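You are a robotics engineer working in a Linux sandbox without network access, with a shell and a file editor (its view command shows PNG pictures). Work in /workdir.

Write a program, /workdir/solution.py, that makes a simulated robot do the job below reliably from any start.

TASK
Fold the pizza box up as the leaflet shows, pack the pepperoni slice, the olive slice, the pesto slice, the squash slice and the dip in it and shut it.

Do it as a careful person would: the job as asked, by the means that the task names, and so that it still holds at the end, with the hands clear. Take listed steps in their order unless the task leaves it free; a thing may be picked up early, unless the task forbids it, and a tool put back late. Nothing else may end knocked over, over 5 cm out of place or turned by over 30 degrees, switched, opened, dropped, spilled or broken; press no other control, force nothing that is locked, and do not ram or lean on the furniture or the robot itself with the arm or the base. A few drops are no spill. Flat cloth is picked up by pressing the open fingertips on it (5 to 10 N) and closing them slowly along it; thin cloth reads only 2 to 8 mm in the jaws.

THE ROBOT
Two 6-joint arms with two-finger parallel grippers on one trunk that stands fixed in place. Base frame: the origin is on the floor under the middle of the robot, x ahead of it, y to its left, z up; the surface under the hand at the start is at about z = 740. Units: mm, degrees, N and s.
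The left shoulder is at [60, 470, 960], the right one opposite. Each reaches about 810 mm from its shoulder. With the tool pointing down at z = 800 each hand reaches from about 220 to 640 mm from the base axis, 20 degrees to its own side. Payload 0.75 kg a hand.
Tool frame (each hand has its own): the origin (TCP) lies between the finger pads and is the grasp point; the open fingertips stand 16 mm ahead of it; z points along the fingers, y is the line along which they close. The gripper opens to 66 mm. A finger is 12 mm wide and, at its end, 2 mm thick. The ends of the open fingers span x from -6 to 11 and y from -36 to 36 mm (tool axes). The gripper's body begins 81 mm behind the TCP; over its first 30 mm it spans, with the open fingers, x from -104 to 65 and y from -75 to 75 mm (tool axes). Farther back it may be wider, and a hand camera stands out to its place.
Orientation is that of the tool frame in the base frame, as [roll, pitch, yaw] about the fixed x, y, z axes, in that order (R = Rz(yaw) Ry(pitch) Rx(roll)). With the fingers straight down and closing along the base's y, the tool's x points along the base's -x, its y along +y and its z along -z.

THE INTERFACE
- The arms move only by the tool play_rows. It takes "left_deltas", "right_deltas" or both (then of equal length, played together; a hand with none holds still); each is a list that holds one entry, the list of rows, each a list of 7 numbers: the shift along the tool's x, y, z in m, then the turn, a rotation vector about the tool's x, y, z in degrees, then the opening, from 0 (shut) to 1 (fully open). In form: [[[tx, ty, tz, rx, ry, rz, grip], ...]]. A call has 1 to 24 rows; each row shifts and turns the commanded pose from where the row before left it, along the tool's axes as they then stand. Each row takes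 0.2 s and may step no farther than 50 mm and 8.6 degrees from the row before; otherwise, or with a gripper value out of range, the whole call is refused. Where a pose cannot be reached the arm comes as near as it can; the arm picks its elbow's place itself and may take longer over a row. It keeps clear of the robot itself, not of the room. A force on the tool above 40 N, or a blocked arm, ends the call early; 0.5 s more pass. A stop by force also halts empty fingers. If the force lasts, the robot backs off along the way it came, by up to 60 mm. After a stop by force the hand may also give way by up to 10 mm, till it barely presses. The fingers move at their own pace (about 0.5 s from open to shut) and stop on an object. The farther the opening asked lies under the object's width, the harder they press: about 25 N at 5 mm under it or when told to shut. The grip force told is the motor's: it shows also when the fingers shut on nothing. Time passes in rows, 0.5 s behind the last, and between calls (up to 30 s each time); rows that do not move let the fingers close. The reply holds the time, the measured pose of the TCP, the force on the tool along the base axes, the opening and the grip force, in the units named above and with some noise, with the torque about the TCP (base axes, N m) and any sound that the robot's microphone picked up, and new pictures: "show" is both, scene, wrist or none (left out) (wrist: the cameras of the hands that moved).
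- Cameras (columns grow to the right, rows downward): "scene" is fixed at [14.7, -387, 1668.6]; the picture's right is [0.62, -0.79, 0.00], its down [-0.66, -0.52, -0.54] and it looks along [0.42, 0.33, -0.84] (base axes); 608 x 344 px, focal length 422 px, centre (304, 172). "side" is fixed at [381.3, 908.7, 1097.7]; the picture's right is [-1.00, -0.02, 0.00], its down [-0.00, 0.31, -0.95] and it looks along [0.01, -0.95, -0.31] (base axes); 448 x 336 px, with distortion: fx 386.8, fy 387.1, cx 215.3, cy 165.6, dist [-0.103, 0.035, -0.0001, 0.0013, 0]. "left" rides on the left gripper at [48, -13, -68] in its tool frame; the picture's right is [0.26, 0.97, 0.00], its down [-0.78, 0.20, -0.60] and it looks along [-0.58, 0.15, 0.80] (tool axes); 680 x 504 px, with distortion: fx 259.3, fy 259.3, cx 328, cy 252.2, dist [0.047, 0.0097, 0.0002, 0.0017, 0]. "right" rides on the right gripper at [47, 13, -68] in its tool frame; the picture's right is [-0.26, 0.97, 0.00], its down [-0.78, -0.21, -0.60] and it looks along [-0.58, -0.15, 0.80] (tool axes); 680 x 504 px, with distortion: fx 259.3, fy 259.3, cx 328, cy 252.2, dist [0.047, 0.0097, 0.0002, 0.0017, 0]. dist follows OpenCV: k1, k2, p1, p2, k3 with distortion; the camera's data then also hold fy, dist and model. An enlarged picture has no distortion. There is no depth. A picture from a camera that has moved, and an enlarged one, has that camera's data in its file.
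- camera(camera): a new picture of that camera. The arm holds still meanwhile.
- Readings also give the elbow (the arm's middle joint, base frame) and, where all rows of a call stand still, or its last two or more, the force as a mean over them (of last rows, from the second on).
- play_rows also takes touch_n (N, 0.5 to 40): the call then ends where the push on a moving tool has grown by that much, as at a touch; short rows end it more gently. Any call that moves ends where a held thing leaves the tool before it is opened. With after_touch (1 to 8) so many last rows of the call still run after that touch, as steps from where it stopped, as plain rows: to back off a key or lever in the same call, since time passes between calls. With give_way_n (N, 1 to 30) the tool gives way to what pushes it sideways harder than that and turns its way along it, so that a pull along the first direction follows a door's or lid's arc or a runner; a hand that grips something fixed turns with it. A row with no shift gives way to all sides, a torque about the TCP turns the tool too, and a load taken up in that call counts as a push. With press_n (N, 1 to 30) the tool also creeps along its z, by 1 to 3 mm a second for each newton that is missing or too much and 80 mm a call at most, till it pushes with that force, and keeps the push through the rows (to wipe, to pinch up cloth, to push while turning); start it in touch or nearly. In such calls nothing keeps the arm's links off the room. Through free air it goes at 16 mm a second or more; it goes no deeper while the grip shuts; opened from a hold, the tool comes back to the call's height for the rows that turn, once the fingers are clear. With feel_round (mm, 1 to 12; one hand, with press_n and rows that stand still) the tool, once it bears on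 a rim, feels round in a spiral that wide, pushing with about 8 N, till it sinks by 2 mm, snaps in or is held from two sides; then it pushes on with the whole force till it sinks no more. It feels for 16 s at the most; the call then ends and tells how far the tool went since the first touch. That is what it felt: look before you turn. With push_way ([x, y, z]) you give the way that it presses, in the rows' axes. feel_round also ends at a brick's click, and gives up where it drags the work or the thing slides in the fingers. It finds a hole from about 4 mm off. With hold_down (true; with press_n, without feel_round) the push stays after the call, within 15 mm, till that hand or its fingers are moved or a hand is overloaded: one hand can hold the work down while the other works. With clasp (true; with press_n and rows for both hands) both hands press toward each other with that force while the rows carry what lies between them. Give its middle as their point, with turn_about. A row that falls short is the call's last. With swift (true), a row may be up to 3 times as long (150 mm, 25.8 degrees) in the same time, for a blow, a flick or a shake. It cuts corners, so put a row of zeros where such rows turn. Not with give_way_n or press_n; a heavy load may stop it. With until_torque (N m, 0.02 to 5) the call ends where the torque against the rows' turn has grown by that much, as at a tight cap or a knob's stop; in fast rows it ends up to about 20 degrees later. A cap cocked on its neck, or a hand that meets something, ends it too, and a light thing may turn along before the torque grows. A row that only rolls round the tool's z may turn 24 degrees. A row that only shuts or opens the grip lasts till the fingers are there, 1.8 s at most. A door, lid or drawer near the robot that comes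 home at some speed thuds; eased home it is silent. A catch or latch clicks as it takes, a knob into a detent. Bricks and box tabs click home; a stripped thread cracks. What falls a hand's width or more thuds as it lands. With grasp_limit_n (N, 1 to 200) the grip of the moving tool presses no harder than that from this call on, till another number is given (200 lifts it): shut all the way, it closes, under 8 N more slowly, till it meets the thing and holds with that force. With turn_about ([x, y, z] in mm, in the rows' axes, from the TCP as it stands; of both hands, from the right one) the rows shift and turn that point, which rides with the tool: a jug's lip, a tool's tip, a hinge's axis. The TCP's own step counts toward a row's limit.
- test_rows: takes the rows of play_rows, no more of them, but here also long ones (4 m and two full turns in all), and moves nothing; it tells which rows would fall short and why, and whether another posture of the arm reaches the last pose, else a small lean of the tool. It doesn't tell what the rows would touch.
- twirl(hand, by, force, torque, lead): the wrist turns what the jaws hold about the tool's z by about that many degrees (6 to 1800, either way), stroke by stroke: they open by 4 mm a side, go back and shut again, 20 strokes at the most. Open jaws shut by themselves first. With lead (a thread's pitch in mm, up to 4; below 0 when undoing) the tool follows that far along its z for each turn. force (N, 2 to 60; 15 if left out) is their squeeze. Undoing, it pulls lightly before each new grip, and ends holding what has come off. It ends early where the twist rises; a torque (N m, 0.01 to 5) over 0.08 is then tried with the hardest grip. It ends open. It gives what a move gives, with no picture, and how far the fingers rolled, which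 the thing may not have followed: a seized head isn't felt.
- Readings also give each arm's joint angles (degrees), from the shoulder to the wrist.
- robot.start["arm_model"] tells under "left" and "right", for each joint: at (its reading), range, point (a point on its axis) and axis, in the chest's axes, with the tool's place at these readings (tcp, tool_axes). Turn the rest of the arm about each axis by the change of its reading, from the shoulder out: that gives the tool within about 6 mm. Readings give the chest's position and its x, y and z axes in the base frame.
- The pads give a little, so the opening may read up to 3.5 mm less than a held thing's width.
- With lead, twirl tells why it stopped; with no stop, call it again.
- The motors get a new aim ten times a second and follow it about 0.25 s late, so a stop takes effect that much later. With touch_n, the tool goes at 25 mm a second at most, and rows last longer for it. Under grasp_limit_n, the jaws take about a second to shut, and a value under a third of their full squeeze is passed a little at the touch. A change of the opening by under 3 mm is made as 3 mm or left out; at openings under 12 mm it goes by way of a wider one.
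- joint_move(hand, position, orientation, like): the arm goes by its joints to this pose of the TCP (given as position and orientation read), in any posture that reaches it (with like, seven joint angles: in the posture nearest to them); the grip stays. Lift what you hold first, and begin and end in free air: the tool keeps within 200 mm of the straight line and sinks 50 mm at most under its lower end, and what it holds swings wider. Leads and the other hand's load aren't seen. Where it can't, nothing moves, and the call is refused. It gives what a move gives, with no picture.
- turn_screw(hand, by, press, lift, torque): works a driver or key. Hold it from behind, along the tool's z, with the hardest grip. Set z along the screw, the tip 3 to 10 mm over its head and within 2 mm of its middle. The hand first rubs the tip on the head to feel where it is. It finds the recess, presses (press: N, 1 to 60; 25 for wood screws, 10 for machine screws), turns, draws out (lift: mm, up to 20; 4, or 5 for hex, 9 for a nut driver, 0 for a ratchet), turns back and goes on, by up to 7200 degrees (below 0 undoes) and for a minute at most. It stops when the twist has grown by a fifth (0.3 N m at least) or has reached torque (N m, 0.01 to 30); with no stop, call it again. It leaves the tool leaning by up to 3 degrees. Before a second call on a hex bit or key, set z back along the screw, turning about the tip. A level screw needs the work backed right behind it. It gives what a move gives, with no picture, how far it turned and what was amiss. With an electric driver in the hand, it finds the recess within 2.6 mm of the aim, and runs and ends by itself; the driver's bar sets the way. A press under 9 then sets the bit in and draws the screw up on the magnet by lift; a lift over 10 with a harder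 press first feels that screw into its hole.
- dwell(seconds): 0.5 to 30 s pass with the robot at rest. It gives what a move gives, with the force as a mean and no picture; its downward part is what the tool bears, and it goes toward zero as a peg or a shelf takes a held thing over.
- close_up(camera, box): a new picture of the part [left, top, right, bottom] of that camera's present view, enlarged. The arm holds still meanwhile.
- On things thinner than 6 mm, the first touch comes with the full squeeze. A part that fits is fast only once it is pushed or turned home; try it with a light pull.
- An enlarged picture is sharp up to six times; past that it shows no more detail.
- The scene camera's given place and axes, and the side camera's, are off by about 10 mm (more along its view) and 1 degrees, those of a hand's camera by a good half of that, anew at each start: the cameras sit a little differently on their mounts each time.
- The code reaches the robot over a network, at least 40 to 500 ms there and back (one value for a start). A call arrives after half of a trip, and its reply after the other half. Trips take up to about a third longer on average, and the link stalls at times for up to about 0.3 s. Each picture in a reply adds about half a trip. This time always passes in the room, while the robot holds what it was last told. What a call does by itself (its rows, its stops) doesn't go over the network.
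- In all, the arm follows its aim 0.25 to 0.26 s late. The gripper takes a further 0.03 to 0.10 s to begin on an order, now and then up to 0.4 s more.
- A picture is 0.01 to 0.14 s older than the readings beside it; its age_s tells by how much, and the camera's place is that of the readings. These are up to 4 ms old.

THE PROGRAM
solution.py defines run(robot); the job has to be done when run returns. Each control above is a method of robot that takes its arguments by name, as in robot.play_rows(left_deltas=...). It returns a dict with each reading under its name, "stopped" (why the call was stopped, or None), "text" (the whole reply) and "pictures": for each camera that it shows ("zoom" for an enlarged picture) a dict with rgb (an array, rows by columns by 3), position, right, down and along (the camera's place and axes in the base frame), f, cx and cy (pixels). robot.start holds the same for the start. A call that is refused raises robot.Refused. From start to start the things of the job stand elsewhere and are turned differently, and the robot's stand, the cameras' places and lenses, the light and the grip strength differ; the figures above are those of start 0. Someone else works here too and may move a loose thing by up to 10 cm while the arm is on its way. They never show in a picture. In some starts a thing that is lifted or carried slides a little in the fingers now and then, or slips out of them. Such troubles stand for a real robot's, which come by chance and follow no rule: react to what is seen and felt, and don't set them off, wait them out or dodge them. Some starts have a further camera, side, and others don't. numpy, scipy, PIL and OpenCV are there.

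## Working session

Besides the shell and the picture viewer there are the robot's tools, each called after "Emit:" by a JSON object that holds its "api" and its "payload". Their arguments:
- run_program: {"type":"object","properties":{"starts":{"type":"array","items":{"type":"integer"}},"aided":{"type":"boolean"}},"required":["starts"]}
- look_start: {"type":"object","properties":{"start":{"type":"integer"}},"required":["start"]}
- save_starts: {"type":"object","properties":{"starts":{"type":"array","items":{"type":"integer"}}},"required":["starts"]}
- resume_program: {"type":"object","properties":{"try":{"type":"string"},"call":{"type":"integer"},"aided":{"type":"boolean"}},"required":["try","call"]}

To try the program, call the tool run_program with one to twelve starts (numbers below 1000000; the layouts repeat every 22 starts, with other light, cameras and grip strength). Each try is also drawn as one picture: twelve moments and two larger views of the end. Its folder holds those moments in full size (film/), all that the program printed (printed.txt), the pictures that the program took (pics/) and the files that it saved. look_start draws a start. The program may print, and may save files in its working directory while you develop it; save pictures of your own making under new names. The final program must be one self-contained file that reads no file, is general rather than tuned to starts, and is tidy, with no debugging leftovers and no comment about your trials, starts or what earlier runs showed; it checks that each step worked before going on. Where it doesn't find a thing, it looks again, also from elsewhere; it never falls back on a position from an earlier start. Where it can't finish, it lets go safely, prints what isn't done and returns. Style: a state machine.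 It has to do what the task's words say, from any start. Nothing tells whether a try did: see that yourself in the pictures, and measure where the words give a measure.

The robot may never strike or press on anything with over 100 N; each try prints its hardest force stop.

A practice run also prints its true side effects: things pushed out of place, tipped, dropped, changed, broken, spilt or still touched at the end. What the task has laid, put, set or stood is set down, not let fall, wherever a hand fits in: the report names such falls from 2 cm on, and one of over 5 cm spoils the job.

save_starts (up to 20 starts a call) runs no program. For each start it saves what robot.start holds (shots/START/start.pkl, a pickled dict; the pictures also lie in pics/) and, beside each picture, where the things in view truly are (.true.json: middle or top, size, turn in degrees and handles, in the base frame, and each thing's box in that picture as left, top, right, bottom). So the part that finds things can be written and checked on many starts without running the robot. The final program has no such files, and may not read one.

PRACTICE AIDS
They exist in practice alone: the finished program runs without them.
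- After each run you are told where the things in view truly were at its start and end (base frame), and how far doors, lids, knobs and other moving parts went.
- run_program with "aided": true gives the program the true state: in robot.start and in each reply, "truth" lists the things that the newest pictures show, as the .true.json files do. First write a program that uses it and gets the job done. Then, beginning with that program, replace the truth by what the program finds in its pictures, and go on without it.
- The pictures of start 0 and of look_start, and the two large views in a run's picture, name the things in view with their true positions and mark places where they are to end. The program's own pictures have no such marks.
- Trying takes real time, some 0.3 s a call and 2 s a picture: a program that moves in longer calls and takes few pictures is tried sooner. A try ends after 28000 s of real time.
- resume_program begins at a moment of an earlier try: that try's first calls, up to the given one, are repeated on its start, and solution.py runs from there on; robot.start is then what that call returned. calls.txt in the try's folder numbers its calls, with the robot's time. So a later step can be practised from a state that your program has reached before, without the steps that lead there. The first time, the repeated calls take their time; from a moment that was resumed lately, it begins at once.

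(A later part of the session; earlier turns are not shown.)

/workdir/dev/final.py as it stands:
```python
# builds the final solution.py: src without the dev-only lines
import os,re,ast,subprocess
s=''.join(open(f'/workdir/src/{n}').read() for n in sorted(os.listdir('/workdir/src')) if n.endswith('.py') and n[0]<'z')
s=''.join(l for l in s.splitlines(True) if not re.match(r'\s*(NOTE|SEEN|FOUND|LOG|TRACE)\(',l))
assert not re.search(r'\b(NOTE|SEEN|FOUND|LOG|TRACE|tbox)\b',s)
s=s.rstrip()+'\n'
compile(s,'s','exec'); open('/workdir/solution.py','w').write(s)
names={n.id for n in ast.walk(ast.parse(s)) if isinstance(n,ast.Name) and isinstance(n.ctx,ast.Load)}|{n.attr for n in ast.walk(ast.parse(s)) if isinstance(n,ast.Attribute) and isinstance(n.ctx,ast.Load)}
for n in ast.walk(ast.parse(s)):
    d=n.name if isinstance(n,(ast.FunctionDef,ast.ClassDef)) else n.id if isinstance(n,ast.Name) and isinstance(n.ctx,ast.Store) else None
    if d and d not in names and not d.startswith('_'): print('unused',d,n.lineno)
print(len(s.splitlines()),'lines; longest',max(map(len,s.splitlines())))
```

Emit:
{"api": "resume_program", "payload": {"try": "071_start204", "call": 187, "aided": true}}

```text
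start 204: the program ran to its end; ended at 530 s after 55 calls; force stops 0; side effects: none; picture: runs/075_start204/film.png
truly, at the start (base frame, mm): pizza box middle [366.0, 38.0, 741.0], turned 2.0 degrees; pepperoni slice middle [312.0, -312.0, 759.0], turned -89.0 degrees; pizza box inside top [366.0, 39.0, 742.0], turned 2.0 degrees; olive slice middle [317.0, -402.0, 759.0], turned -88.0 degrees; pesto slice middle [419.0, -306.0, 759.0], turned -84.0 degrees; squash slice middle [425.0, -396.0, 759.0], turned -88.0 degrees; dip middle [524.0, -345.0, 760.0], turned -87.0 degrees; pizza box left front ear middle [254.0, -88.0, 741.0], turned to -0.0 degrees (shut 90.0, open 0.0); pizza box left side middle [249.0, 34.0, 741.0], turned to 0.0 degrees (shut 90.0, open 0.0); pizza box front wall middle [370.0, -83.0, 741.0], turned to -0.0 degrees (shut 90.0, open 0.0); pizza box wall top middle [371.0, -111.0, 741.0], turned to -0.0 degrees (shut 90.0, open 0.0); pizza box inner wall middle [372.0, -139.0, 741.0], turned to 0.0 degrees (shut 90.0, open 0.0); serving board middle [419.0, -351.0, 745.0], turned -87.0 degrees; pizza box left back ear middle [246.0, 154.0, 741.0], turned to 0.0 degrees (shut 90.0, open 0.0); pizza box right front ear middle [486.0, -80.0, 741.0], turned to -0.0 degrees (shut 90.0, open 0.0); pizza box right side middle [482.0, 42.0, 741.0], turned to 0.0 degrees (shut 90.0, open 0.0)
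truly, at the end (base frame, mm): pizza box middle [396.0, 76.0, 741.0], turned 1.0 degrees; pepperoni slice middle [312.0, -312.0, 759.0], turned -89.0 degrees; pizza box inside top [396.0, 77.0, 743.0], turned 1.0 degrees; olive slice middle [317.0, -402.0, 759.0], turned -88.0 degrees; pesto slice middle [419.0, -306.0, 759.0], turned -84.0 degrees; squash slice middle [425.0, -396.0, 759.0], turned -88.0 degrees; dip middle [524.0, -345.0, 760.0], turned -87.0 degrees; pizza box left lid wing middle [284.0, 315.0, 741.0], turned to 0.4 degrees (shut 90.0, open 0.0); pizza box lid middle [392.0, 313.0, 741.0], turned to 0.0 degrees (shut 90.0, open 0.0); serving board middle [419.0, -351.0, 745.0], turned -87.0 degrees; pizza box lid flap middle [389.0, 425.0, 741.0], turned to 0.0 degrees (shut 90.0, open 0.0); pizza box left back ear middle [330.0, 171.0, 767.0], turned to 81.4 degrees (shut 90.0, open 0.0); pizza box back wall middle [394.0, 197.0, 741.0], turned to -0.0 degrees (shut 90.0, open 0.0); pizza box right lid wing middle [499.0, 319.0, 741.0], turned to 0.0 degrees (shut 90.0, open 0.0); pizza box right back ear middle [459.0, 174.0, 767.0], turned to 80.9 degrees (shut 90.0, open 0.0); pizza box left side middle [305.0, 74.0, 767.0], turned to 89.4 degrees (shut 90.0, open 0.0)
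truly, parts that move: pizza box left front ear turns from 90 (shut) to 0 (open) degrees: -0 at the start, -0 to 91.1 on the way, 89.6 at the end; pizza box left side turns from 90 (shut) to 0 (open) degrees: 0 at the start, 0 to 91.7 on the way, 89.4 at the end; pizza box front wall turns from 90 (shut) to 0 (open) degrees: -0 at the start, -0 to 90.6 on the way, 89.5 at the end; pizza box wall top turns from 90 (shut) to 0 (open) degrees: -0 at the start, -0 to 91.7 on the way, 91.1 at the end; pizza box inner wall turns from 90 (shut) to 0 (open) degrees: 0 at the start, 0 to 109.8 on the way, 88.1 at the end; pizza box left back ear turns from 90 (shut) to 0 (open) degrees: 0 at the start, 0 to 81.4 on the way, 81.4 at the end; pizza box right front ear turns from 90 (shut) to 0 (open) degrees: -0 at the start, -0 to 95.8 on the way, 89.6 at the end; pizza box right side turns from 90 (shut) to 0 (open) degrees: 0 at the start, 0 to 91.7 on the way, 89.4 at the end
calls 242 fbe=80.9 nbe=81.4 iw=88.1 fs=89.4 wt=91.1 ns=89.4 fw=89.5 ffe=89.6 nfe=89.6
```

```bash
cd /workdir; sed -e 's/ nbe=[0-9.]*//; s/ fbe=[0-9.]*//' runs/075_start204/log.txt | awk -F'[][]' '$2>=200' | cut -c1-200
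```

```text
[211]   wrap o [14.   2.9 27.4] i [-8.1  3.3 28.9] miss [4.9 3.1 0.7] gap 22.1 3.5 F [-11.  -8.   2.] | iw=92.3 fs=88.5 wt=77.9 ns=91.5 fw=89 ffe=89.7 nfe=89.6
[212]   home o [ 3.5  2.2 28.7] i [-7.4  2.3 28.7] miss [1.  2.2 2.7] gap 10.9 19.1 F [3. 2. 6.] | iw=96.5 fs=88.4 wt=74.2 ns=91.5 fw=90.5 ffe=91.4 nfe=90
[217]  see l 85 108 [394.6  72.5] 0.9 ns=91 nfe=92 fs=89 ffe=88 iw=108 wt=72 fw=91 | T ([399.0, 75.0], 2.0, 0) nbe=81.4 iw=109.1 fs=88.5 wt=71 ns=88.5 fw=89.9 ffe=89.8 nfe=89.8
[222]   press [327.8 -21.2 802.8] miss [-0.1 -1.3  0.8] gap 3.0 0.0 F [-3. 10.  3.] | iw=109.1 fs=88.5 wt=71 ns=88.5 fw=89.9 ffe=89.6 nfe=89.6
[223]   eased o [ 0.4  2.5 29. ] i [-7.2  2.6 28.1] miss [-0.5  2.6  2.6] gap 7.6 20.8 F [-14. -19.   3.] | iw=108.6 fs=88.6 wt=71.5 ns=88.6 fw=90.5 ffe=90 nfe=90
[224]   eased o [ 1.7  0.8 25.9] i [-7.5  0.9 24.8] miss [ 0.   0.8 -0.6] gap 9.2 2.7 F [-12. -15.   1.] | iw=109.8 fs=88.3 wt=69.8 ns=88.3 fw=89.9 ffe=90 nfe=90
[225]   eased o [ 0.6 -0.4 25.8] i [-8.3 -0.4 25.8] miss [-0.9 -0.4 -0.2] gap 8.9 2.2 F [17. 21. -6.] | iw=108.8 fs=88.4 wt=68.8 ns=88.4 fw=89.8 ffe=89.9 nfe=89.9
[232]   press [326.2 -22.7 795.8] miss [-1.7 -0.8 -0.3] gap 0.3 0.1 F [ 2. -8. 32.] | iw=108.3 fs=88.6 wt=71.9 ns=88.6 fw=89.9 ffe=89.6 nfe=89.6
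[233]   eased o [ 1.3  0.7 24.9] i [-6.6  0.7 24.1] miss [ 0.3  0.7 -1.5] gap 7.9 21.9 F [-14. -20.   0.] | iw=98 fs=89 wt=82.5 ns=89 fw=90.5 ffe=90 nfe=90
[234]   TEXT ['heard: click, click'] [([414.8, -8.5, 785.2], [-15.0, -20.6, 2.2], 9.6)]
[234]   eased o [ 1.5  1.5 28.7] i [-8.   1.6 27.5] miss [-0.3  1.5  2.1] gap 9.6 1.5 F [-15. -21.   2.] | iw=89.6 fs=89.3 wt=90.2 ns=89.3 fw=90.5 ffe=90 nfe=90
[235]   eased o [ 0.6  0.8 25.7] i [-8.6  0.8 25.7] miss [-1.1  0.8 -0.3] gap 9.2 0.3 F [16. 20. -4.] | iw=88 fs=89.4 wt=91.7 ns=89.4 fw=90.5 ffe=90 nfe=90
[242]  see l 314 323 [393.   74.4] 0.6 ns=91 nfe=92 fs=89 ffe=86 iw=90 wt=65 fw=90 | T ([396.0, 76.0], 1.0, 0) fbe=80.9 nbe=81.4 ns=89.4
[242] END tuck the inner wall in True iw=88.1 fs=89.4 wt=91.1 ns=89.4 fw=89.5 ffe=89.6 nfe=89.6 ([396.0, 76.0], 1.0, 0)
```

```bash
cd /workdir
for f in runs/0{5[5-9],6?,71}_*/log.txt; do awk -v f=$f '/STATE pack/{on=1; st=$4} /STATE (make|shut)/{on=0} on&&/TEXT|slipped/{l=$0; sub(/; the commanded.*one/,"",l); print substr(f,6,12), st, substr(l,1,170); n=3} on&&n>0&&/ food /&&$3==st{print "      ",substr($0,1,110); n--}' $f; done
```

```text
059_start4/l the [402]   TEXT ['stops so far: 1, the hardest at 46 N']
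059_start4/l the [404]   TEXT ['stops so far: 1, the hardest at 46 N']
059_start4/l the [405]   TEXT ['stops so far: 1, the hardest at 46 N']
059_start4/l the [406]   TEXT ['stops so far: 1, the hardest at 46 N']
059_start4/l the [407]   TEXT ['stops so far: 1, the hardest at 46 N']
059_start4/l the [409]   TEXT ['stops so far: 1, the hardest at 46 N']
059_start4/l the [410]   TEXT ['stops so far: 1, the hardest at 46 N']
059_start4/l the [411]   TEXT ['stops so far: 1, the hardest at 46 N']
059_start4/l the [412]   TEXT ['stops so far: 1, the hardest at 46 N']
059_start4/l the [413]   TEXT ['stops so far: 1, the hardest at 46 N']
059_start4/l the [414]   TEXT ['stops so far: 1, the hardest at 46 N']
059_start4/l the [415]   TEXT ['stops so far: 1, the hardest at 46 N']
059_start4/l the [417]   TEXT ['stops so far: 1, the hardest at 46 N']
059_start4/l the [419]   TEXT ['stops so far: 1, the hardest at 46 N']
059_start4/l the [421]   TEXT ['stops so far: 1, the hardest at 46 N']
059_start4/l the [422]   TEXT ['stops so far: 1, the hardest at 46 N']
059_start4/l the [423]   TEXT ['stops so far: 1, the hardest at 46 N']
059_start4/l the [424]   TEXT ['stops so far: 1, the hardest at 46 N']
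059_start4/l the [426]   TEXT ['stops so far: 1, the hardest at 46 N']
059_start4/l the [427]   TEXT ['stops so far: 1, the hardest at 46 N']
059_start4/l the [428]   TEXT ['stops so far: 1, the hardest at 46 N']
059_start4/l the [429]   TEXT ['stops so far: 1, the hardest at 46 N']
059_start4/l the [430]   TEXT ['stops so far: 1, the hardest at 46 N']
059_start4/l the [431]   TEXT ['stops so far: 1, the hardest at 46 N']
059_start4/l the [432]   TEXT ['stops so far: 1, the hardest at 46 N']
059_start4/l the [434]   TEXT ['stops so far: 1, the hardest at 46 N']
059_start4/l the [436]   TEXT ['stops so far: 1, the hardest at 46 N']
059_start4/l the [438]   TEXT ['stops so far: 1, the hardest at 46 N']
059_start4/l the [439]   TEXT ['stops so far: 1, the hardest at 46 N']
059_start4/l the [440]   TEXT ['stops so far: 1, the hardest at 46 N']
059_start4/l the [441]   TEXT ['stops so far: 1, the hardest at 46 N']
059_start4/l the [442]   TEXT ['stops so far: 1, the hardest at 46 N']
059_start4/l the [443]   TEXT ['stops so far: 1, the hardest at 46 N']
059_start4/l the [444]   TEXT ['stops so far: 1, the hardest at 46 N']
059_start4/l the [446]   TEXT ['stops so far: 1, the hardest at 46 N']
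059_start4/l the [447]   TEXT ['stops so far: 1, the hardest at 46 N']
059_start4/l the [448]   TEXT ['stops so far: 1, the hardest at 46 N']
059_start4/l the [449]   TEXT ['stops so far: 1, the hardest at 46 N']
059_start4/l the [450]   TEXT ['stops so far: 1, the hardest at 46 N']
059_start4/l the [451]   TEXT ['stops so far: 1, the hardest at 46 N']
059_start4/l the [453]   TEXT ['stops so far: 1, the hardest at 46 N']
059_start4/l the [455]   TEXT ['stops so far: 1, the hardest at 46 N']
059_start4/l the [457]   TEXT ['stops so far: 1, the hardest at 46 N']
059_start4/l the [458]   TEXT ['stops so far: 1, the hardest at 46 N']
059_start4/l the [459]   TEXT ['stops so far: 1, the hardest at 46 N']
059_start4/l the [460]   TEXT ['stops so far: 1, the hardest at 46 N']
059_start4/l the [462]   TEXT ['stops so far: 1, the hardest at 46 N']
059_start4/l the [463]   TEXT ['stops so far: 1, the hardest at 46 N']
059_start4/l the [464]   TEXT ['stops so far: 1, the hardest at 46 N']
059_start4/l the [465]   TEXT ['stops so far: 1, the hardest at 46 N']
059_start4/l the [466]   TEXT ['stops so far: 1, the hardest at 46 N']
059_start4/l the [467]   TEXT ['stops so far: 1, the hardest at 46 N']
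059_start4/l the [499]   TEXT ['stops so far: 1, the hardest at 46 N']
059_start4/l the [501]   TEXT ['stops so far: 1, the hardest at 46 N']
059_start4/l the [503]   TEXT ['stops so far: 1, the hardest at 46 N']
059_start4/l the [504]   TEXT ['stops so far: 1, the hardest at 46 N']
059_start4/l the [505]   TEXT ['stops so far: 1, the hardest at 46 N']
059_start4/l the [506]   TEXT ['stops so far: 1, the hardest at 46 N']
059_start4/l the [507]   TEXT ['stops so far: 1, the hardest at 46 N']
059_start4/l the [508]   TEXT ['stops so far: 1, the hardest at 46 N']
059_start4/l the [509]   TEXT ['stops so far: 1, the hardest at 46 N']
059_start4/l the [511]   TEXT ['stops so far: 1, the hardest at 46 N']
059_start4/l the [512]   TEXT ['stops so far: 1, the hardest at 46 N']
059_start4/l the [513]   TEXT ['stops so far: 1, the hardest at 46 N']
059_start4/l the [514]   TEXT ['stops so far: 1, the hardest at 46 N']
059_start4/l the [515]   TEXT ['stops so far: 1, the hardest at 46 N']
059_start4/l the [516]   TEXT ['stops so far: 1, the hardest at 46 N']
061_start25/ the [411]   TEXT ['stopped in row 12 (right hand): the held thing left the tool']
064_start25/ the [416]   TEXT ['heard: thud'] [([335.3, 324.1, 955.7], [-2.3, 1.3, 1.7], 66.0), ([333.1, -337.8, 955.6], [9.6, 6.8, 0.8], 66.0)]
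065_start40/ the [592]   TEXT ['stopped in row 7 (right hand): the held thing left the tool'] [([401.0, -79.8, 762.6], [-0.3, 1.2, 1.1], 47.1)]
067_start112 the [371]   TEXT ['stopped in row 10 (right hand): the held thing left the tool'] [([342.7, -141.1, 832.4], [0.9, 0.1, 1.3], 17.0)]
069_start142 the [477]   TEXT ['stopped in row 9 (right hand): the held thing left the tool'] [([401.3, -224.6, 829.2], [-1.5, -0.8, -1.2], 29.6)]
```

```bash
cd /workdir; python3 dev/final.py; diff dev/final_70.py solution.py; cp solution.py dev/final_76.py
```

```text
unused run 1692
1705 lines; longest 133
971a972,981
> def reroll_inner_wall(rig, arm, stance, start):
>     """With the inner wall already hanging over, stand the front wall up with the outer finger and close on both."""
>     rig.move({arm: [stance.at(OUTER, 50.5 * cos(start) + 26, z, 45) for z in (90, 40 * sin(start) - 10)]}, step=15)
>     rig.move({arm: [stance.at(OUTER, 38 * cos(fold) + 1, 38 * sin(fold) - 4, 45, load=(-fold / 30, 0, 0))
>                     for fold in np.linspace(start, 90, 6)]}, step=8, rest=2)
>     for z, roll, gap in ((32, 34, 50), (30, 24, 38), (28, 15, 28), (26, 5, 16)):
>         rig.move({arm: [stance.at(OUTER, CARD / 2, z, roll, gap, (-3, 0, -2))]}, swing=4, rest=1, grasp_limit_n=20)
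>     rig.move({arm: [double_wall(stance, 0)]}, rest=8)
> 
> 
1156c1166
< WALL_CASES = {"front wall": (90, 45, 45, 55), "wall top": (90, 0, 45, 45), "inner wall": (90, 12, 12, 55)}
---
> WALL_CASES = {"front wall": (90, 42, 42, 40), "wall top": (90, 0, 45, 40), "inner wall": (90, 12, 12, 60)}
1457,1458c1467,1472
<         front = Stance(self.front_stance({"near side": 91}).frame, (0, 12), 0, 90)
<         roll_inner_wall(rig, right, front, [self.angles[name] for name in DOUBLE_WALL])
---
>         if sum(self.angles[name] for name in DOUBLE_WALL) > 85:
>             front = Stance(self.place, (12, -95.7), -90, 0)
>             reroll_inner_wall(rig, right, front, min(self.angles["front wall"], 40))
>         else:
>             front = Stance(self.front_stance({"near side": 91}).frame, (0, 12), 0, 90)
>             roll_inner_wall(rig, right, front, [self.angles[name] for name in DOUBLE_WALL])
1478a1493,1494
>             if right.gap > 9:
>                 rig.move({right: [double_wall(front, 0, roll) for roll in (4, -4, 0)]}, rest=4, grasp_limit_n=25)
1483a1500,1501
>             if "click" not in heard:
>                 rig.move({right: [double_wall(front, 0)]}, rest=4, grasp_limit_n=20)
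1487d1504
<             rig.move({right: [double_wall(front, 0)]}, rest=6, grasp_limit_n=25)
1587,1588c1604,1605
<                 gap, goal = (box @ Frame(origin=[u + 5 - side * (3 + 4 * attempt), across, 0]) for across in (v, 1))
<                 part_foods(rig, arm, gap, goal, 46 - side + attempt)
---
>                 gap, goal = (box @ Frame(origin=[u + 6 - side * (2 + 4 * attempt), across, 0]) for across in (v, 4))
>                 part_foods(rig, arm, gap, goal, 46.5 - side / 2 + attempt)
```

Emit:
{"api": "run_program", "payload": {"starts": [210,211,212,213,214,215,216,217,218,219,220,221], "aided": false}}

```text
start 210: the program ran to its end; ended at 1443 s after 605 calls; force stops 0; side effects: none; picture: runs/076_start210/film.png
truly, at the start (base frame, mm): pizza box middle [348.0, 50.0, 741.0], turned 12.0 degrees; pepperoni slice middle [290.0, -301.0, 759.0], turned -97.0 degrees; pizza box inside top [347.0, 51.0, 742.0], turned 12.0 degrees; olive slice middle [283.0, -390.0, 759.0], turned -96.0 degrees; pesto slice middle [397.0, -309.0, 759.0], turned -92.0 degrees; squash slice middle [390.0, -399.0, 759.0], turned -96.0 degrees; dip middle [496.0, -362.0, 760.0], turned -95.0 degrees; pizza box left side middle [233.0, 27.0, 741.0], turned to 0.0 degrees (shut 90.0, open 0.0); pizza box left front ear middle [258.0, -93.0, 741.0], turned to -0.0 degrees (shut 90.0, open 0.0); pizza box front wall middle [372.0, -69.0, 741.0], turned to -0.0 degrees (shut 90.0, open 0.0); pizza box wall top middle [378.0, -96.0, 741.0], turned to -0.0 degrees (shut 90.0, open 0.0); pizza box inner wall middle [383.0, -123.0, 741.0], turned to -0.0 degrees (shut 90.0, open 0.0); pizza box left back ear middle [210.0, 145.0, 741.0],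 turned to 0.0 degrees (shut 90.0, open 0.0); pizza box back wall middle [323.0, 169.0, 741.0], turned to -0.0 degrees (shut 90.0, open 0.0); pizza box right side middle [462.0, 73.0, 741.0], turned to 0.0 degrees (shut 90.0, open 0.0); pizza box right front ear middle [486.0, -46.0, 741.0], turned to -0.0 degrees (shut 90.0, open 0.0)
truly, at the end (base frame, mm): pizza box middle [404.0, -81.0, 741.0], turned 4.0 degrees; pepperoni slice middle [362.0, -22.0, 751.0], turned -86.0 degrees; pizza box inside top [404.0, -79.0, 742.0], turned 4.0 degrees; olive slice middle [366.0, -136.0, 751.0], turned -86.0 degrees; pesto slice middle [442.0, -15.0, 751.0], turned -91.0 degrees; squash slice middle [449.0, -126.0, 751.0], turned -84.0 degrees; dip middle [403.0, -73.0, 753.0], turned 180.0 degrees; serving board middle [391.0, -354.0, 745.0], turned -95.0 degrees; pizza box wall top middle [411.0, -174.0, 792.0], turned to 91.2 degrees (shut 90.0, open 0.0); pizza box left front ear middle [349.0, -178.0, 767.0], turned to 89.6 degrees (shut 90.0, open 0.0); pizza box front wall middle [411.0, -176.0, 767.0], turned to 89.5 degrees (shut 90.0, open 0.0); pizza box lid flap middle [410.0, -166.0, 771.0], turned to 87.4 degrees (shut 90.0, open 0.0); pizza box inner wall middle [411.0, -170.0, 767.0], turned to 88.0 degrees (shut 90.0, open 0.0); pizza box right front ear middle [473.0, -169.0, 767.0], turned to 89.6 degrees (shut 90.0, open 0.0); pizza box left lid wing middle [318.0, -84.0, 772.0], turned to 90.9 degrees (shut 90.0, open 0.0); pizza box left side middle [313.0, -87.0, 767.0], turned to 89.5 degrees (shut 90.0, open 0.0)
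truly, parts that move: pizza box left side turns from 90 (shut) to 0 (open) degrees: 0 at the start, 0 to 140 on the way, 89.5 at the end; pizza box left front ear turns from 90 (shut) to 0 (open) degrees: -0 at the start, -8.5 to 166.5 on the way, 89.6 at the end; pizza box front wall turns from 90 (shut) to 0 (open) degrees: -0 at the start, -0.1 to 92 on the way, 89.5 at the end; pizza box wall top turns from 90 (shut) to 0 (open) degrees: -0 at the start, -0.1 to 92.1 on the way, 91.2 at the end; pizza box inner wall turns from 90 (shut) to 0 (open) degrees: -0 at the start, -0 to 108.9 on the way, 88 at the end; pizza box left back ear turns from 90 (shut) to 0 (open) degrees: 0 at the start, -8.4 to 166.6 on the way, 90 at the end; pizza box back wall turns from 90 (shut) to 0 (open) degrees: -0 at the start, -1.1 to 21.9 on the way, 21.3 at the end; pizza box right side turns from 90 (shut) to 0 (open) degrees: 0 at the start, 0 to 136 on the way, 89.5 at the end
raise the front wall: a move was cut short: stopped in row 10 (right hand): the held thing left the to
The box is folded, packed and shut.

start 211: the program ran to its end; ended at 1174 s after 588 calls; force stops 0; side effects: none; picture: runs/076_start211/film.png
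truly, at the start (base frame, mm): pizza box middle [410.0, 12.0, 741.0], turned 11.0 degrees; pepperoni slice middle [334.0, -261.0, 759.0], turned -103.0 degrees; pizza box inside top [410.0, 14.0, 742.0], turned 11.0 degrees; olive slice middle [318.0, -350.0, 759.0], turned -102.0 degrees; pesto slice middle [440.0, -281.0, 759.0], turned -98.0 degrees; squash slice middle [424.0, -369.0, 759.0], turned -102.0 degrees; dip middle [533.0, -344.0, 760.0], turned -100.0 degrees; pizza box left side middle [296.0, -9.0, 741.0], turned to 0.0 degrees (shut 90.0, open 0.0); pizza box left front ear middle [319.0, -129.0, 741.0], turned to -0.0 degrees (shut 90.0, open 0.0); pizza box left back ear middle [274.0, 109.0, 741.0], turned to 0.0 degrees (shut 90.0, open 0.0); pizza box front wall middle [433.0, -107.0, 741.0], turned to -0.0 degrees (shut 90.0, open 0.0); pizza box wall top middle [438.0, -134.0, 741.0], turned to -0.0 degrees (shut 90.0, open 0.0); pizza box back wall middle [388.0, 131.0, 741.0], turned to -0.0 degrees (shut 90.0, open 0.0); pizza box inner wall middle [443.0, -162.0, 741.0], turned to 0.0 degrees (shut 90.0, open 0.0); serving board middle [429.0, -325.0, 745.0], turned -100.0 degrees; pizza box right side middle [525.0, 34.0, 741.0], turned to 0.0 degrees (shut 90.0, open 0.0)
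truly, at the end (base frame, mm): pizza box middle [405.0, -80.0, 741.0], turned 2.0 degrees; pepperoni slice middle [363.0, -18.0, 751.0], turned -88.0 degrees; pizza box inside top [404.0, -79.0, 742.0], turned 2.0 degrees; olive slice middle [368.0, -131.0, 751.0], turned -90.0 degrees; pesto slice middle [444.0, -14.0, 751.0], turned -91.0 degrees; squash slice middle [449.0, -125.0, 751.0], turned -85.0 degrees; dip middle [405.0, -76.0, 753.0], turned 172.0 degrees; serving board middle [429.0, -325.0, 745.0], turned -100.0 degrees; pizza box wall top middle [408.0, -173.0, 792.0], turned to 91.4 degrees (shut 90.0, open 0.0); pizza box left front ear middle [346.0, -176.0, 767.0], turned to 89.6 degrees (shut 90.0, open 0.0); pizza box front wall middle [408.0, -176.0, 767.0], turned to 89.5 degrees (shut 90.0, open 0.0); pizza box inner wall middle [408.0, -170.0, 767.0], turned to 87.8 degrees (shut 90.0, open 0.0); pizza box lid flap middle [408.0, -166.0, 767.0], turned to 86.3 degrees (shut 90.0, open 0.0); pizza box right front ear middle [470.0, -171.0, 767.0], turned to 89.6 degrees (shut 90.0, open 0.0); pizza box left side middle [313.0, -84.0, 767.0], turned to 89.7 degrees (shut 90.0, open 0.0); pizza box left lid wing middle [318.0, -81.0, 770.0], turned to 91.5 degrees (shut 90.0, open 0.0)
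truly, parts that move: pizza box left side turns from 90 (shut) to 0 (open) degrees: 0 at the start, 0 to 141.6 on the way, 89.7 at the end; pizza box left front ear turns from 90 (shut) to 0 (open) degrees: -0 at the start, -11.9 to 166.4 on the way, 89.6 at the end; pizza box left back ear turns from 90 (shut) to 0 (open) degrees: 0 at the start, -11.9 to 166.3 on the way, 89.5 at the end; pizza box front wall turns from 90 (shut) to 0 (open) degrees: -0 at the start, -0.1 to 90.9 on the way, 89.5 at the end; pizza box wall top turns from 90 (shut) to 0 (open) degrees: -0 at the start, -0.2 to 91.8 on the way, 91.4 at the end; pizza box back wall turns from 90 (shut) to 0 (open) degrees: -0 at the start, -1.2 to 87.6 on the way, 87.6 at the end; pizza box inner wall turns from 90 (shut) to 0 (open) degrees: 0 at the start, 0 to 110.1 on the way, 87.8 at the end; pizza box right side turns from 90 (shut) to 0 (open) degrees: 0 at the start, 0 to 136.2 on the way, 89.5 at the end
The box is folded, packed and shut.

start 212: the program ran to its end; ended at 1356 s after 594 calls; force stops 0; side effects: none; picture: runs/076_start212/film.png
truly, at the start (base frame, mm): pizza box middle [472.0, 38.0, 741.0], turned 8.0 degrees; pepperoni slice middle [344.0, -254.0, 759.0], turned -100.0 degrees; pizza box inside top [472.0, 40.0, 742.0], turned 8.0 degrees; olive slice middle [332.0, -343.0, 759.0], turned -99.0 degrees; pesto slice middle [451.0, -268.0, 759.0], turned -95.0 degrees; squash slice middle [439.0, -357.0, 759.0], turned -99.0 degrees; dip middle [546.0, -327.0, 760.0], turned -98.0 degrees; pizza box left side middle [356.0, 23.0, 741.0], turned to 0.0 degrees (shut 90.0, open 0.0); pizza box left front ear middle [373.0, -98.0, 741.0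], turned to -0.0 degrees (shut 90.0, open 0.0); pizza box left back ear middle [341.0, 142.0, 741.0], turned to 0.0 degrees (shut 90.0, open 0.0); pizza box front wall middle [488.0, -82.0, 741.0], turned to -0.0 degrees (shut 90.0, open 0.0); pizza box wall top middle [492.0, -109.0, 741.0], turned to -0.0 degrees (shut 90.0, open 0.0); pizza box inner wall middle [495.0, -137.0, 741.0], turned to 0.0 degrees (shut 90.0, open 0.0); pizza box back wall middle [456.0, 158.0, 741.0], turned to -0.0 degrees (shut 90.0, open 0.0); serving board middle [442.0, -312.0, 745.0], turned -98.0 degrees; pizza box left lid wing middle [334.0, 263.0, 741.0], turned to 0.0 degrees (shut 90.0, open 0.0)
truly, at the end (base frame, mm): pizza box middle [402.0, -77.0, 741.0], turned 2.0 degrees; pepperoni slice middle [360.0, -17.0, 751.0], turned -88.0 degrees; pizza box inside top [402.0, -75.0, 742.0], turned 2.0 degrees; olive slice middle [362.0, -131.0, 751.0], turned -86.0 degrees; pesto slice middle [442.0, -13.0, 751.0], turned -87.0 degrees; squash slice middle [445.0, -124.0, 751.0], turned -85.0 degrees; dip middle [403.0, -72.0, 753.0], turned 173.0 degrees; serving board middle [442.0, -312.0, 745.0], turned -98.0 degrees; pizza box wall top middle [406.0, -170.0, 792.0], turned to 92.2 degrees (shut 90.0, open 0.0); pizza box left front ear middle [344.0, -172.0, 766.0], turned to 89.6 degrees (shut 90.0, open 0.0); pizza box front wall middle [406.0, -172.0, 767.0], turned to 89.5 degrees (shut 90.0, open 0.0); pizza box lid flap middle [406.0, -162.0, 772.0], turned to 87.6 degrees (shut 90.0, open 0.0); pizza box inner wall middle [406.0, -166.0, 767.0], turned to 87.0 degrees (shut 90.0, open 0.0); pizza box right front ear middle [468.0, -167.0, 767.0], turned to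 89.6 degrees (shut 90.0, open 0.0); pizza box left lid wing middle [315.0, -78.0, 772.0], turned to 90.5 degrees (shut 90.0, open 0.0); pizza box lid middle [402.0, -70.0, 792.0], turned to 92.1 degrees (shut 90.0, open 0.0)
truly, parts that move: pizza box left side turns from 90 (shut) to 0 (open) degrees: 0 at the start, 0 to 139.6 on the way, 90.3 at the end; pizza box left front ear turns from 90 (shut) to 0 (open) degrees: -0 at the start, -7.6 to 168.5 on the way, 89.6 at the end; pizza box left back ear turns from 90 (shut) to 0 (open) degrees: 0 at the start, -7.6 to 166.9 on the way, 89.5 at the end; pizza box front wall turns from 90 (shut) to 0 (open) degrees: -0 at the start, -0.1 to 90.7 on the way, 89.5 at the end; pizza box wall top turns from 90 (shut) to 0 (open) degrees: -0 at the start, -0.1 to 92.2 on the way, 92.2 at the end; pizza box inner wall turns from 90 (shut) to 0 (open) degrees: 0 at the start, 0 to 110.2 on the way, 87 at the end; pizza box back wall turns from 90 (shut) to 0 (open) degrees: -0 at the start, -1.2 to 27.4 on the way, 26.9 at the end; pizza box left lid wing turns from 90 (shut) to 0 (open) degrees: 0 at the start, -0.1 to 172 on the way, 90.5 at the end
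pack the squash slice: the squash slice has been moved
The box is folded, packed and shut.

start 213: the program ran to its end; ended at 1116 s after 517 calls; force stops 0; side effects: none; picture: runs/076_start213/film.png
truly, at the start (base frame, mm): pizza box middle [402.0, 45.0, 741.0], turned -10.0 degrees; pepperoni slice middle [393.0, -254.0, 759.0], turned -106.0 degrees; pizza box inside top [403.0, 46.0, 742.0], turned -10.0 degrees; olive slice middle [371.0, -342.0, 759.0], turned -105.0 degrees; pesto slice middle [498.0, -280.0, 759.0], turned -101.0 degrees; squash slice middle [476.0, -368.0, 759.0], turned -105.0 degrees; dip middle [586.0, -348.0, 760.0], turned -104.0 degrees; serving board middle [484.0, -323.0, 745.0], turned -104.0 degrees; pizza box inner wall middle [372.0, -129.0, 741.0], turned to 0.0 degrees (shut 90.0, open 0.0); pizza box left side middle [287.0, 65.0, 741.0], turned to 0.0 degrees (shut 90.0, open 0.0); pizza box left front ear middle [267.0, -55.0, 741.0], turned to -0.0 degrees (shut 90.0, open 0.0); pizza box wall top middle [376.0, -102.0, 741.0], turned to -0.0 degrees (shut 90.0, open 0.0); pizza box front wall middle [381.0, -75.0, 741.0], turned to -0.0 degrees (shut 90.0, open 0.0); pizza box left back ear middle [309.0, 183.0, 741.0], turned to 0.0 degrees (shut 90.0, open 0.0); pizza box right front ear middle [496.0, -96.0, 741.0], turned to -0.0 degrees (shut 90.0, open 0.0); pizza box back wall middle [423.0, 164.0, 741.0], turned to -0.0 degrees (shut 90.0, open 0.0)
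truly, at the end (base frame, mm): pizza box middle [404.0, -78.0, 741.0], turned 4.0 degrees; pepperoni slice middle [360.0, -17.0, 751.0], turned -88.0 degrees; pizza box inside top [404.0, -76.0, 742.0], turned 4.0 degrees; olive slice middle [365.0, -131.0, 751.0], turned -85.0 degrees; pesto slice middle [439.0, -15.0, 751.0], turned -86.0 degrees; squash slice middle [451.0, -125.0, 751.0], turned -82.0 degrees; dip middle [405.0, -73.0, 753.0], turned 169.0 degrees; pizza box wall top middle [410.0, -170.0, 792.0], turned to 92.6 degrees (shut 90.0, open 0.0); pizza box left front ear middle [348.0, -175.0, 766.0], turned to 89.6 degrees (shut 90.0, open 0.0); pizza box front wall middle [410.0, -173.0, 767.0], turned to 89.5 degrees (shut 90.0, open 0.0); serving board middle [484.0, -323.0, 745.0], turned -104.0 degrees; pizza box inner wall middle [410.0, -167.0, 767.0], turned to 86.6 degrees (shut 90.0, open 0.0); pizza box lid flap middle [410.0, -163.0, 764.0], turned to 85.5 degrees (shut 90.0, open 0.0); pizza box right front ear middle [472.0, -166.0, 767.0], turned to 89.6 degrees (shut 90.0, open 0.0); pizza box left side middle [313.0, -84.0, 767.0], turned to 90.1 degrees (shut 90.0, open 0.0); pizza box left lid wing middle [316.0, -80.0, 768.0], turned to 90.1 degrees (shut 90.0, open 0.0)
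truly, parts that move: pizza box inner wall turns from 90 (shut) to 0 (open) degrees: 0 at the start, 0 to 110.3 on the way, 86.6 at the end; pizza box left side turns from 90 (shut) to 0 (open) degrees: 0 at the start, 0 to 136.2 on the way, 90.1 at the end; pizza box left front ear turns from 90 (shut) to 0 (open) degrees: -0 at the start, -1.4 to 167.6 on the way, 89.6 at the end; pizza box wall top turns from 90 (shut) to 0 (open) degrees: -0 at the start, -0.1 to 92.6 on the way, 92.6 at the end; pizza box front wall turns from 90 (shut) to 0 (open) degrees: -0 at the start, -0.1 to 90.7 on the way, 89.5 at the end; pizza box left back ear turns from 90 (shut) to 0 (open) degrees: 0 at the start, -1.4 to 167.6 on the way, 89.5 at the end; pizza box right front ear turns from 90 (shut) to 0 (open) degrees: -0 at the start, -1.2 to 168.9 on the way, 89.6 at the end; pizza box back wall turns from 90 (shut) to 0 (open) degrees: -0 at the start, -1.2 to 87.7 on the way, 87.7 at the end
The box is folded, packed and shut.

start 214: the program ran to its end; ended at 1013 s after 516 calls; force stops 0; side effects: none; picture: runs/076_start214/film.png
truly, at the start (base frame, mm): pizza box middle [438.0, 30.0, 741.0], turned -8.0 degrees; pepperoni slice middle [307.0, -258.0, 759.0], turned -98.0 degrees; pizza box inside top [438.0, 32.0, 742.0], turned -8.0 degrees; olive slice middle [298.0, -347.0, 759.0], turned -96.0 degrees; pesto slice middle [414.0, -268.0, 759.0], turned -93.0 degrees; squash slice middle [406.0, -358.0, 759.0], turned -97.0 degrees; dip middle [512.0, -322.0, 760.0], turned -95.0 degrees; pizza box left side middle [323.0, 47.0, 741.0], turned to 0.0 degrees (shut 90.0, open 0.0); pizza box left front ear middle [305.0,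 -74.0, 741.0], turned to -0.0 degrees (shut 90.0, open 0.0); serving board middle [407.0, -312.0, 745.0], turned -95.0 degrees; pizza box front wall middle [421.0, -89.0, 741.0], turned to -0.0 degrees (shut 90.0, open 0.0); pizza box left back ear middle [340.0, 166.0, 741.0], turned to 0.0 degrees (shut 90.0, open 0.0); pizza box wall top middle [417.0, -117.0, 741.0], turned to -0.0 degrees (shut 90.0, open 0.0); pizza box inner wall middle [413.0, -145.0, 741.0], turned to 0.0 degrees (shut 90.0, open 0.0); pizza box back wall middle [455.0, 150.0, 741.0], turned to -0.0 degrees (shut 90.0, open 0.0); pizza box right side middle [553.0, 14.0, 741.0], turned to 0.0 degrees (shut 90.0, open 0.0)
truly, at the end (base frame, mm): pizza box middle [407.0, -87.0, 741.0], turned 4.0 degrees; pepperoni slice middle [361.0, -28.0, 751.0], turned -86.0 degrees; pizza box inside top [407.0, -85.0, 742.0], turned 4.0 degrees; olive slice middle [370.0, -141.0, 751.0], turned -86.0 degrees; pesto slice middle [446.0, -20.0, 751.0], turned -88.0 degrees; squash slice middle [455.0, -134.0, 751.0], turned -83.0 degrees; dip middle [406.0, -81.0, 753.0], turned 178.0 degrees; serving board middle [407.0, -312.0, 745.0], turned -95.0 degrees; pizza box wall top middle [413.0, -179.0, 792.0], turned to 92.0 degrees (shut 90.0, open 0.0); pizza box left front ear middle [351.0, -184.0, 767.0], turned to 89.6 degrees (shut 90.0, open 0.0); pizza box front wall middle [414.0, -182.0, 767.0], turned to 89.5 degrees (shut 90.0, open 0.0); pizza box lid flap middle [413.0, -172.0, 771.0], turned to 87.4 degrees (shut 90.0, open 0.0); pizza box inner wall middle [413.0, -176.0, 767.0], turned to 87.2 degrees (shut 90.0, open 0.0); pizza box right front ear middle [475.0, -175.0, 767.0],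 turned to 89.6 degrees (shut 90.0, open 0.0); pizza box left lid wing middle [319.0, -90.0, 772.0], turned to 89.1 degrees (shut 90.0, open 0.0); pizza box left side middle [315.0, -93.0, 767.0], turned to 89.5 degrees (shut 90.0, open 0.0)
truly, parts that move: pizza box left side turns from 90 (shut) to 0 (open) degrees: 0 at the start, 0 to 137.3 on the way, 89.5 at the end; pizza box left front ear turns from 90 (shut) to 0 (open) degrees: -0 at the start, -3.1 to 168.6 on the way, 89.6 at the end; pizza box front wall turns from 90 (shut) to 0 (open) degrees: -0 at the start, -0.1 to 90.8 on the way, 89.5 at the end; pizza box left back ear turns from 90 (shut) to 0 (open) degrees: 0 at the start, -3.1 to 168.4 on the way, 89.4 at the end; pizza box wall top turns from 90 (shut) to 0 (open) degrees: -0 at the start, -0.3 to 92 on the way, 92 at the end; pizza box inner wall turns from 90 (shut) to 0 (open) degrees: 0 at the start, 0 to 109.3 on the way, 87.2 at the end; pizza box back wall turns from 90 (shut) to 0 (open) degrees: -0 at the start, -1.2 to 87.5 on the way, 87.5 at the end; pizza box right side turns from 90 (shut) to 0 (open) degrees: 0 at the start, 0 to 137 on the way, 89.5 at the end
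The box is folded, packed and shut.

start 215: the program ran to its end; ended at 1046 s after 539 calls; force stops 0; side effects: none; picture: runs/076_start215/film.png
truly, at the start (base frame, mm): pizza box middle [467.0, 40.0, 741.0], turned 5.0 degrees; pepperoni slice middle [331.0, -249.0, 759.0], turned -101.0 degrees; pizza box inside top [467.0, 42.0, 742.0], turned 5.0 degrees; olive slice middle [317.0, -338.0, 759.0], turned -100.0 degrees; pesto slice middle [438.0, -266.0, 759.0], turned -96.0 degrees; squash slice middle [424.0, -355.0, 759.0], turned -100.0 degrees; dip middle [531.0, -327.0, 760.0], turned -99.0 degrees; pizza box left side middle [351.0, 31.0, 741.0], turned to 0.0 degrees (shut 90.0, open 0.0); pizza box left front ear middle [361.0, -91.0, 741.0], turned to -0.0 degrees (shut 90.0, open 0.0); pizza box left back ear middle [341.0, 151.0, 741.0], turned to 0.0 degrees (shut 90.0, open 0.0); serving board middle [428.0, -310.0, 745.0], turned -99.0 degrees; pizza box front wall middle [477.0, -80.0, 741.0], turned to -0.0 degrees (shut 90.0, open 0.0); pizza box wall top middle [479.0, -108.0, 741.0], turned to -0.0 degrees (shut 90.0, open 0.0); pizza box back wall middle [457.0, 161.0, 741.0], turned to -0.0 degrees (shut 90.0, open 0.0); pizza box inner wall middle [481.0, -136.0, 741.0], turned to 0.0 degrees (shut 90.0, open 0.0); pizza box right side middle [583.0, 50.0, 741.0], turned to 0.0 degrees (shut 90.0, open 0.0)
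truly, at the end (base frame, mm): pizza box middle [400.0, -80.0, 741.0], turned 4.0 degrees; pepperoni slice middle [360.0, -20.0, 751.0], turned -86.0 degrees; pizza box inside top [400.0, -79.0, 742.0], turned 4.0 degrees; olive slice middle [362.0, -133.0, 751.0], turned -86.0 degrees; pesto slice middle [443.0, -18.0, 751.0], turned -92.0 degrees; squash slice middle [443.0, -129.0, 751.0], turned -83.0 degrees; dip middle [403.0, -77.0, 753.0], turned 174.0 degrees; serving board middle [428.0, -310.0, 745.0], turned -99.0 degrees; pizza box wall top middle [407.0, -173.0, 792.0], turned to 92.2 degrees (shut 90.0, open 0.0); pizza box left front ear middle [345.0, -178.0, 767.0], turned to 89.6 degrees (shut 90.0, open 0.0); pizza box front wall middle [407.0, -176.0, 767.0], turned to 89.5 degrees (shut 90.0, open 0.0); pizza box inner wall middle [407.0, -170.0, 767.0], turned to 87.0 degrees (shut 90.0, open 0.0); pizza box lid flap middle [406.0, -166.0, 764.0], turned to 85.5 degrees (shut 90.0, open 0.0); pizza box right front ear middle [469.0, -169.0, 767.0], turned to 89.6 degrees (shut 90.0, open 0.0); pizza box left side middle [309.0, -87.0, 767.0], turned to 89.5 degrees (shut 90.0, open 0.0); pizza box left lid wing middle [313.0, -83.0, 768.0], turned to 90.1 degrees (shut 90.0, open 0.0)
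truly, parts that move: pizza box left side turns from 90 (shut) to 0 (open) degrees: 0 at the start, 0 to 138.2 on the way, 89.5 at the end; pizza box left front ear turns from 90 (shut) to 0 (open) degrees: -0 at the start, -4.8 to 169.8 on the way, 89.6 at the end; pizza box left back ear turns from 90 (shut) to 0 (open) degrees: 0 at the start, -4.8 to 167.3 on the way, 89.5 at the end; pizza box front wall turns from 90 (shut) to 0 (open) degrees: -0 at the start, -0.1 to 90.6 on the way, 89.5 at the end; pizza box wall top turns from 90 (shut) to 0 (open) degrees: -0 at the start, -0.1 to 92.3 on the way, 92.2 at the end; pizza box back wall turns from 90 (shut) to 0 (open) degrees: -0 at the start, -1.2 to 87.7 on the way, 87.7 at the end; pizza box inner wall turns from 90 (shut) to 0 (open) degrees: 0 at the start, -0.1 to 109.2 on the way, 87 at the end; pizza box right side turns from 90 (shut) to 0 (open) degrees: 0 at the start, 0 to 135.7 on the way, 89.5 at the end
The box is folded, packed and shut.

start 216: the program ran to its end; ended at 1334 s after 547 calls; force stops 0; side effects: none; picture: runs/076_start216/film.png
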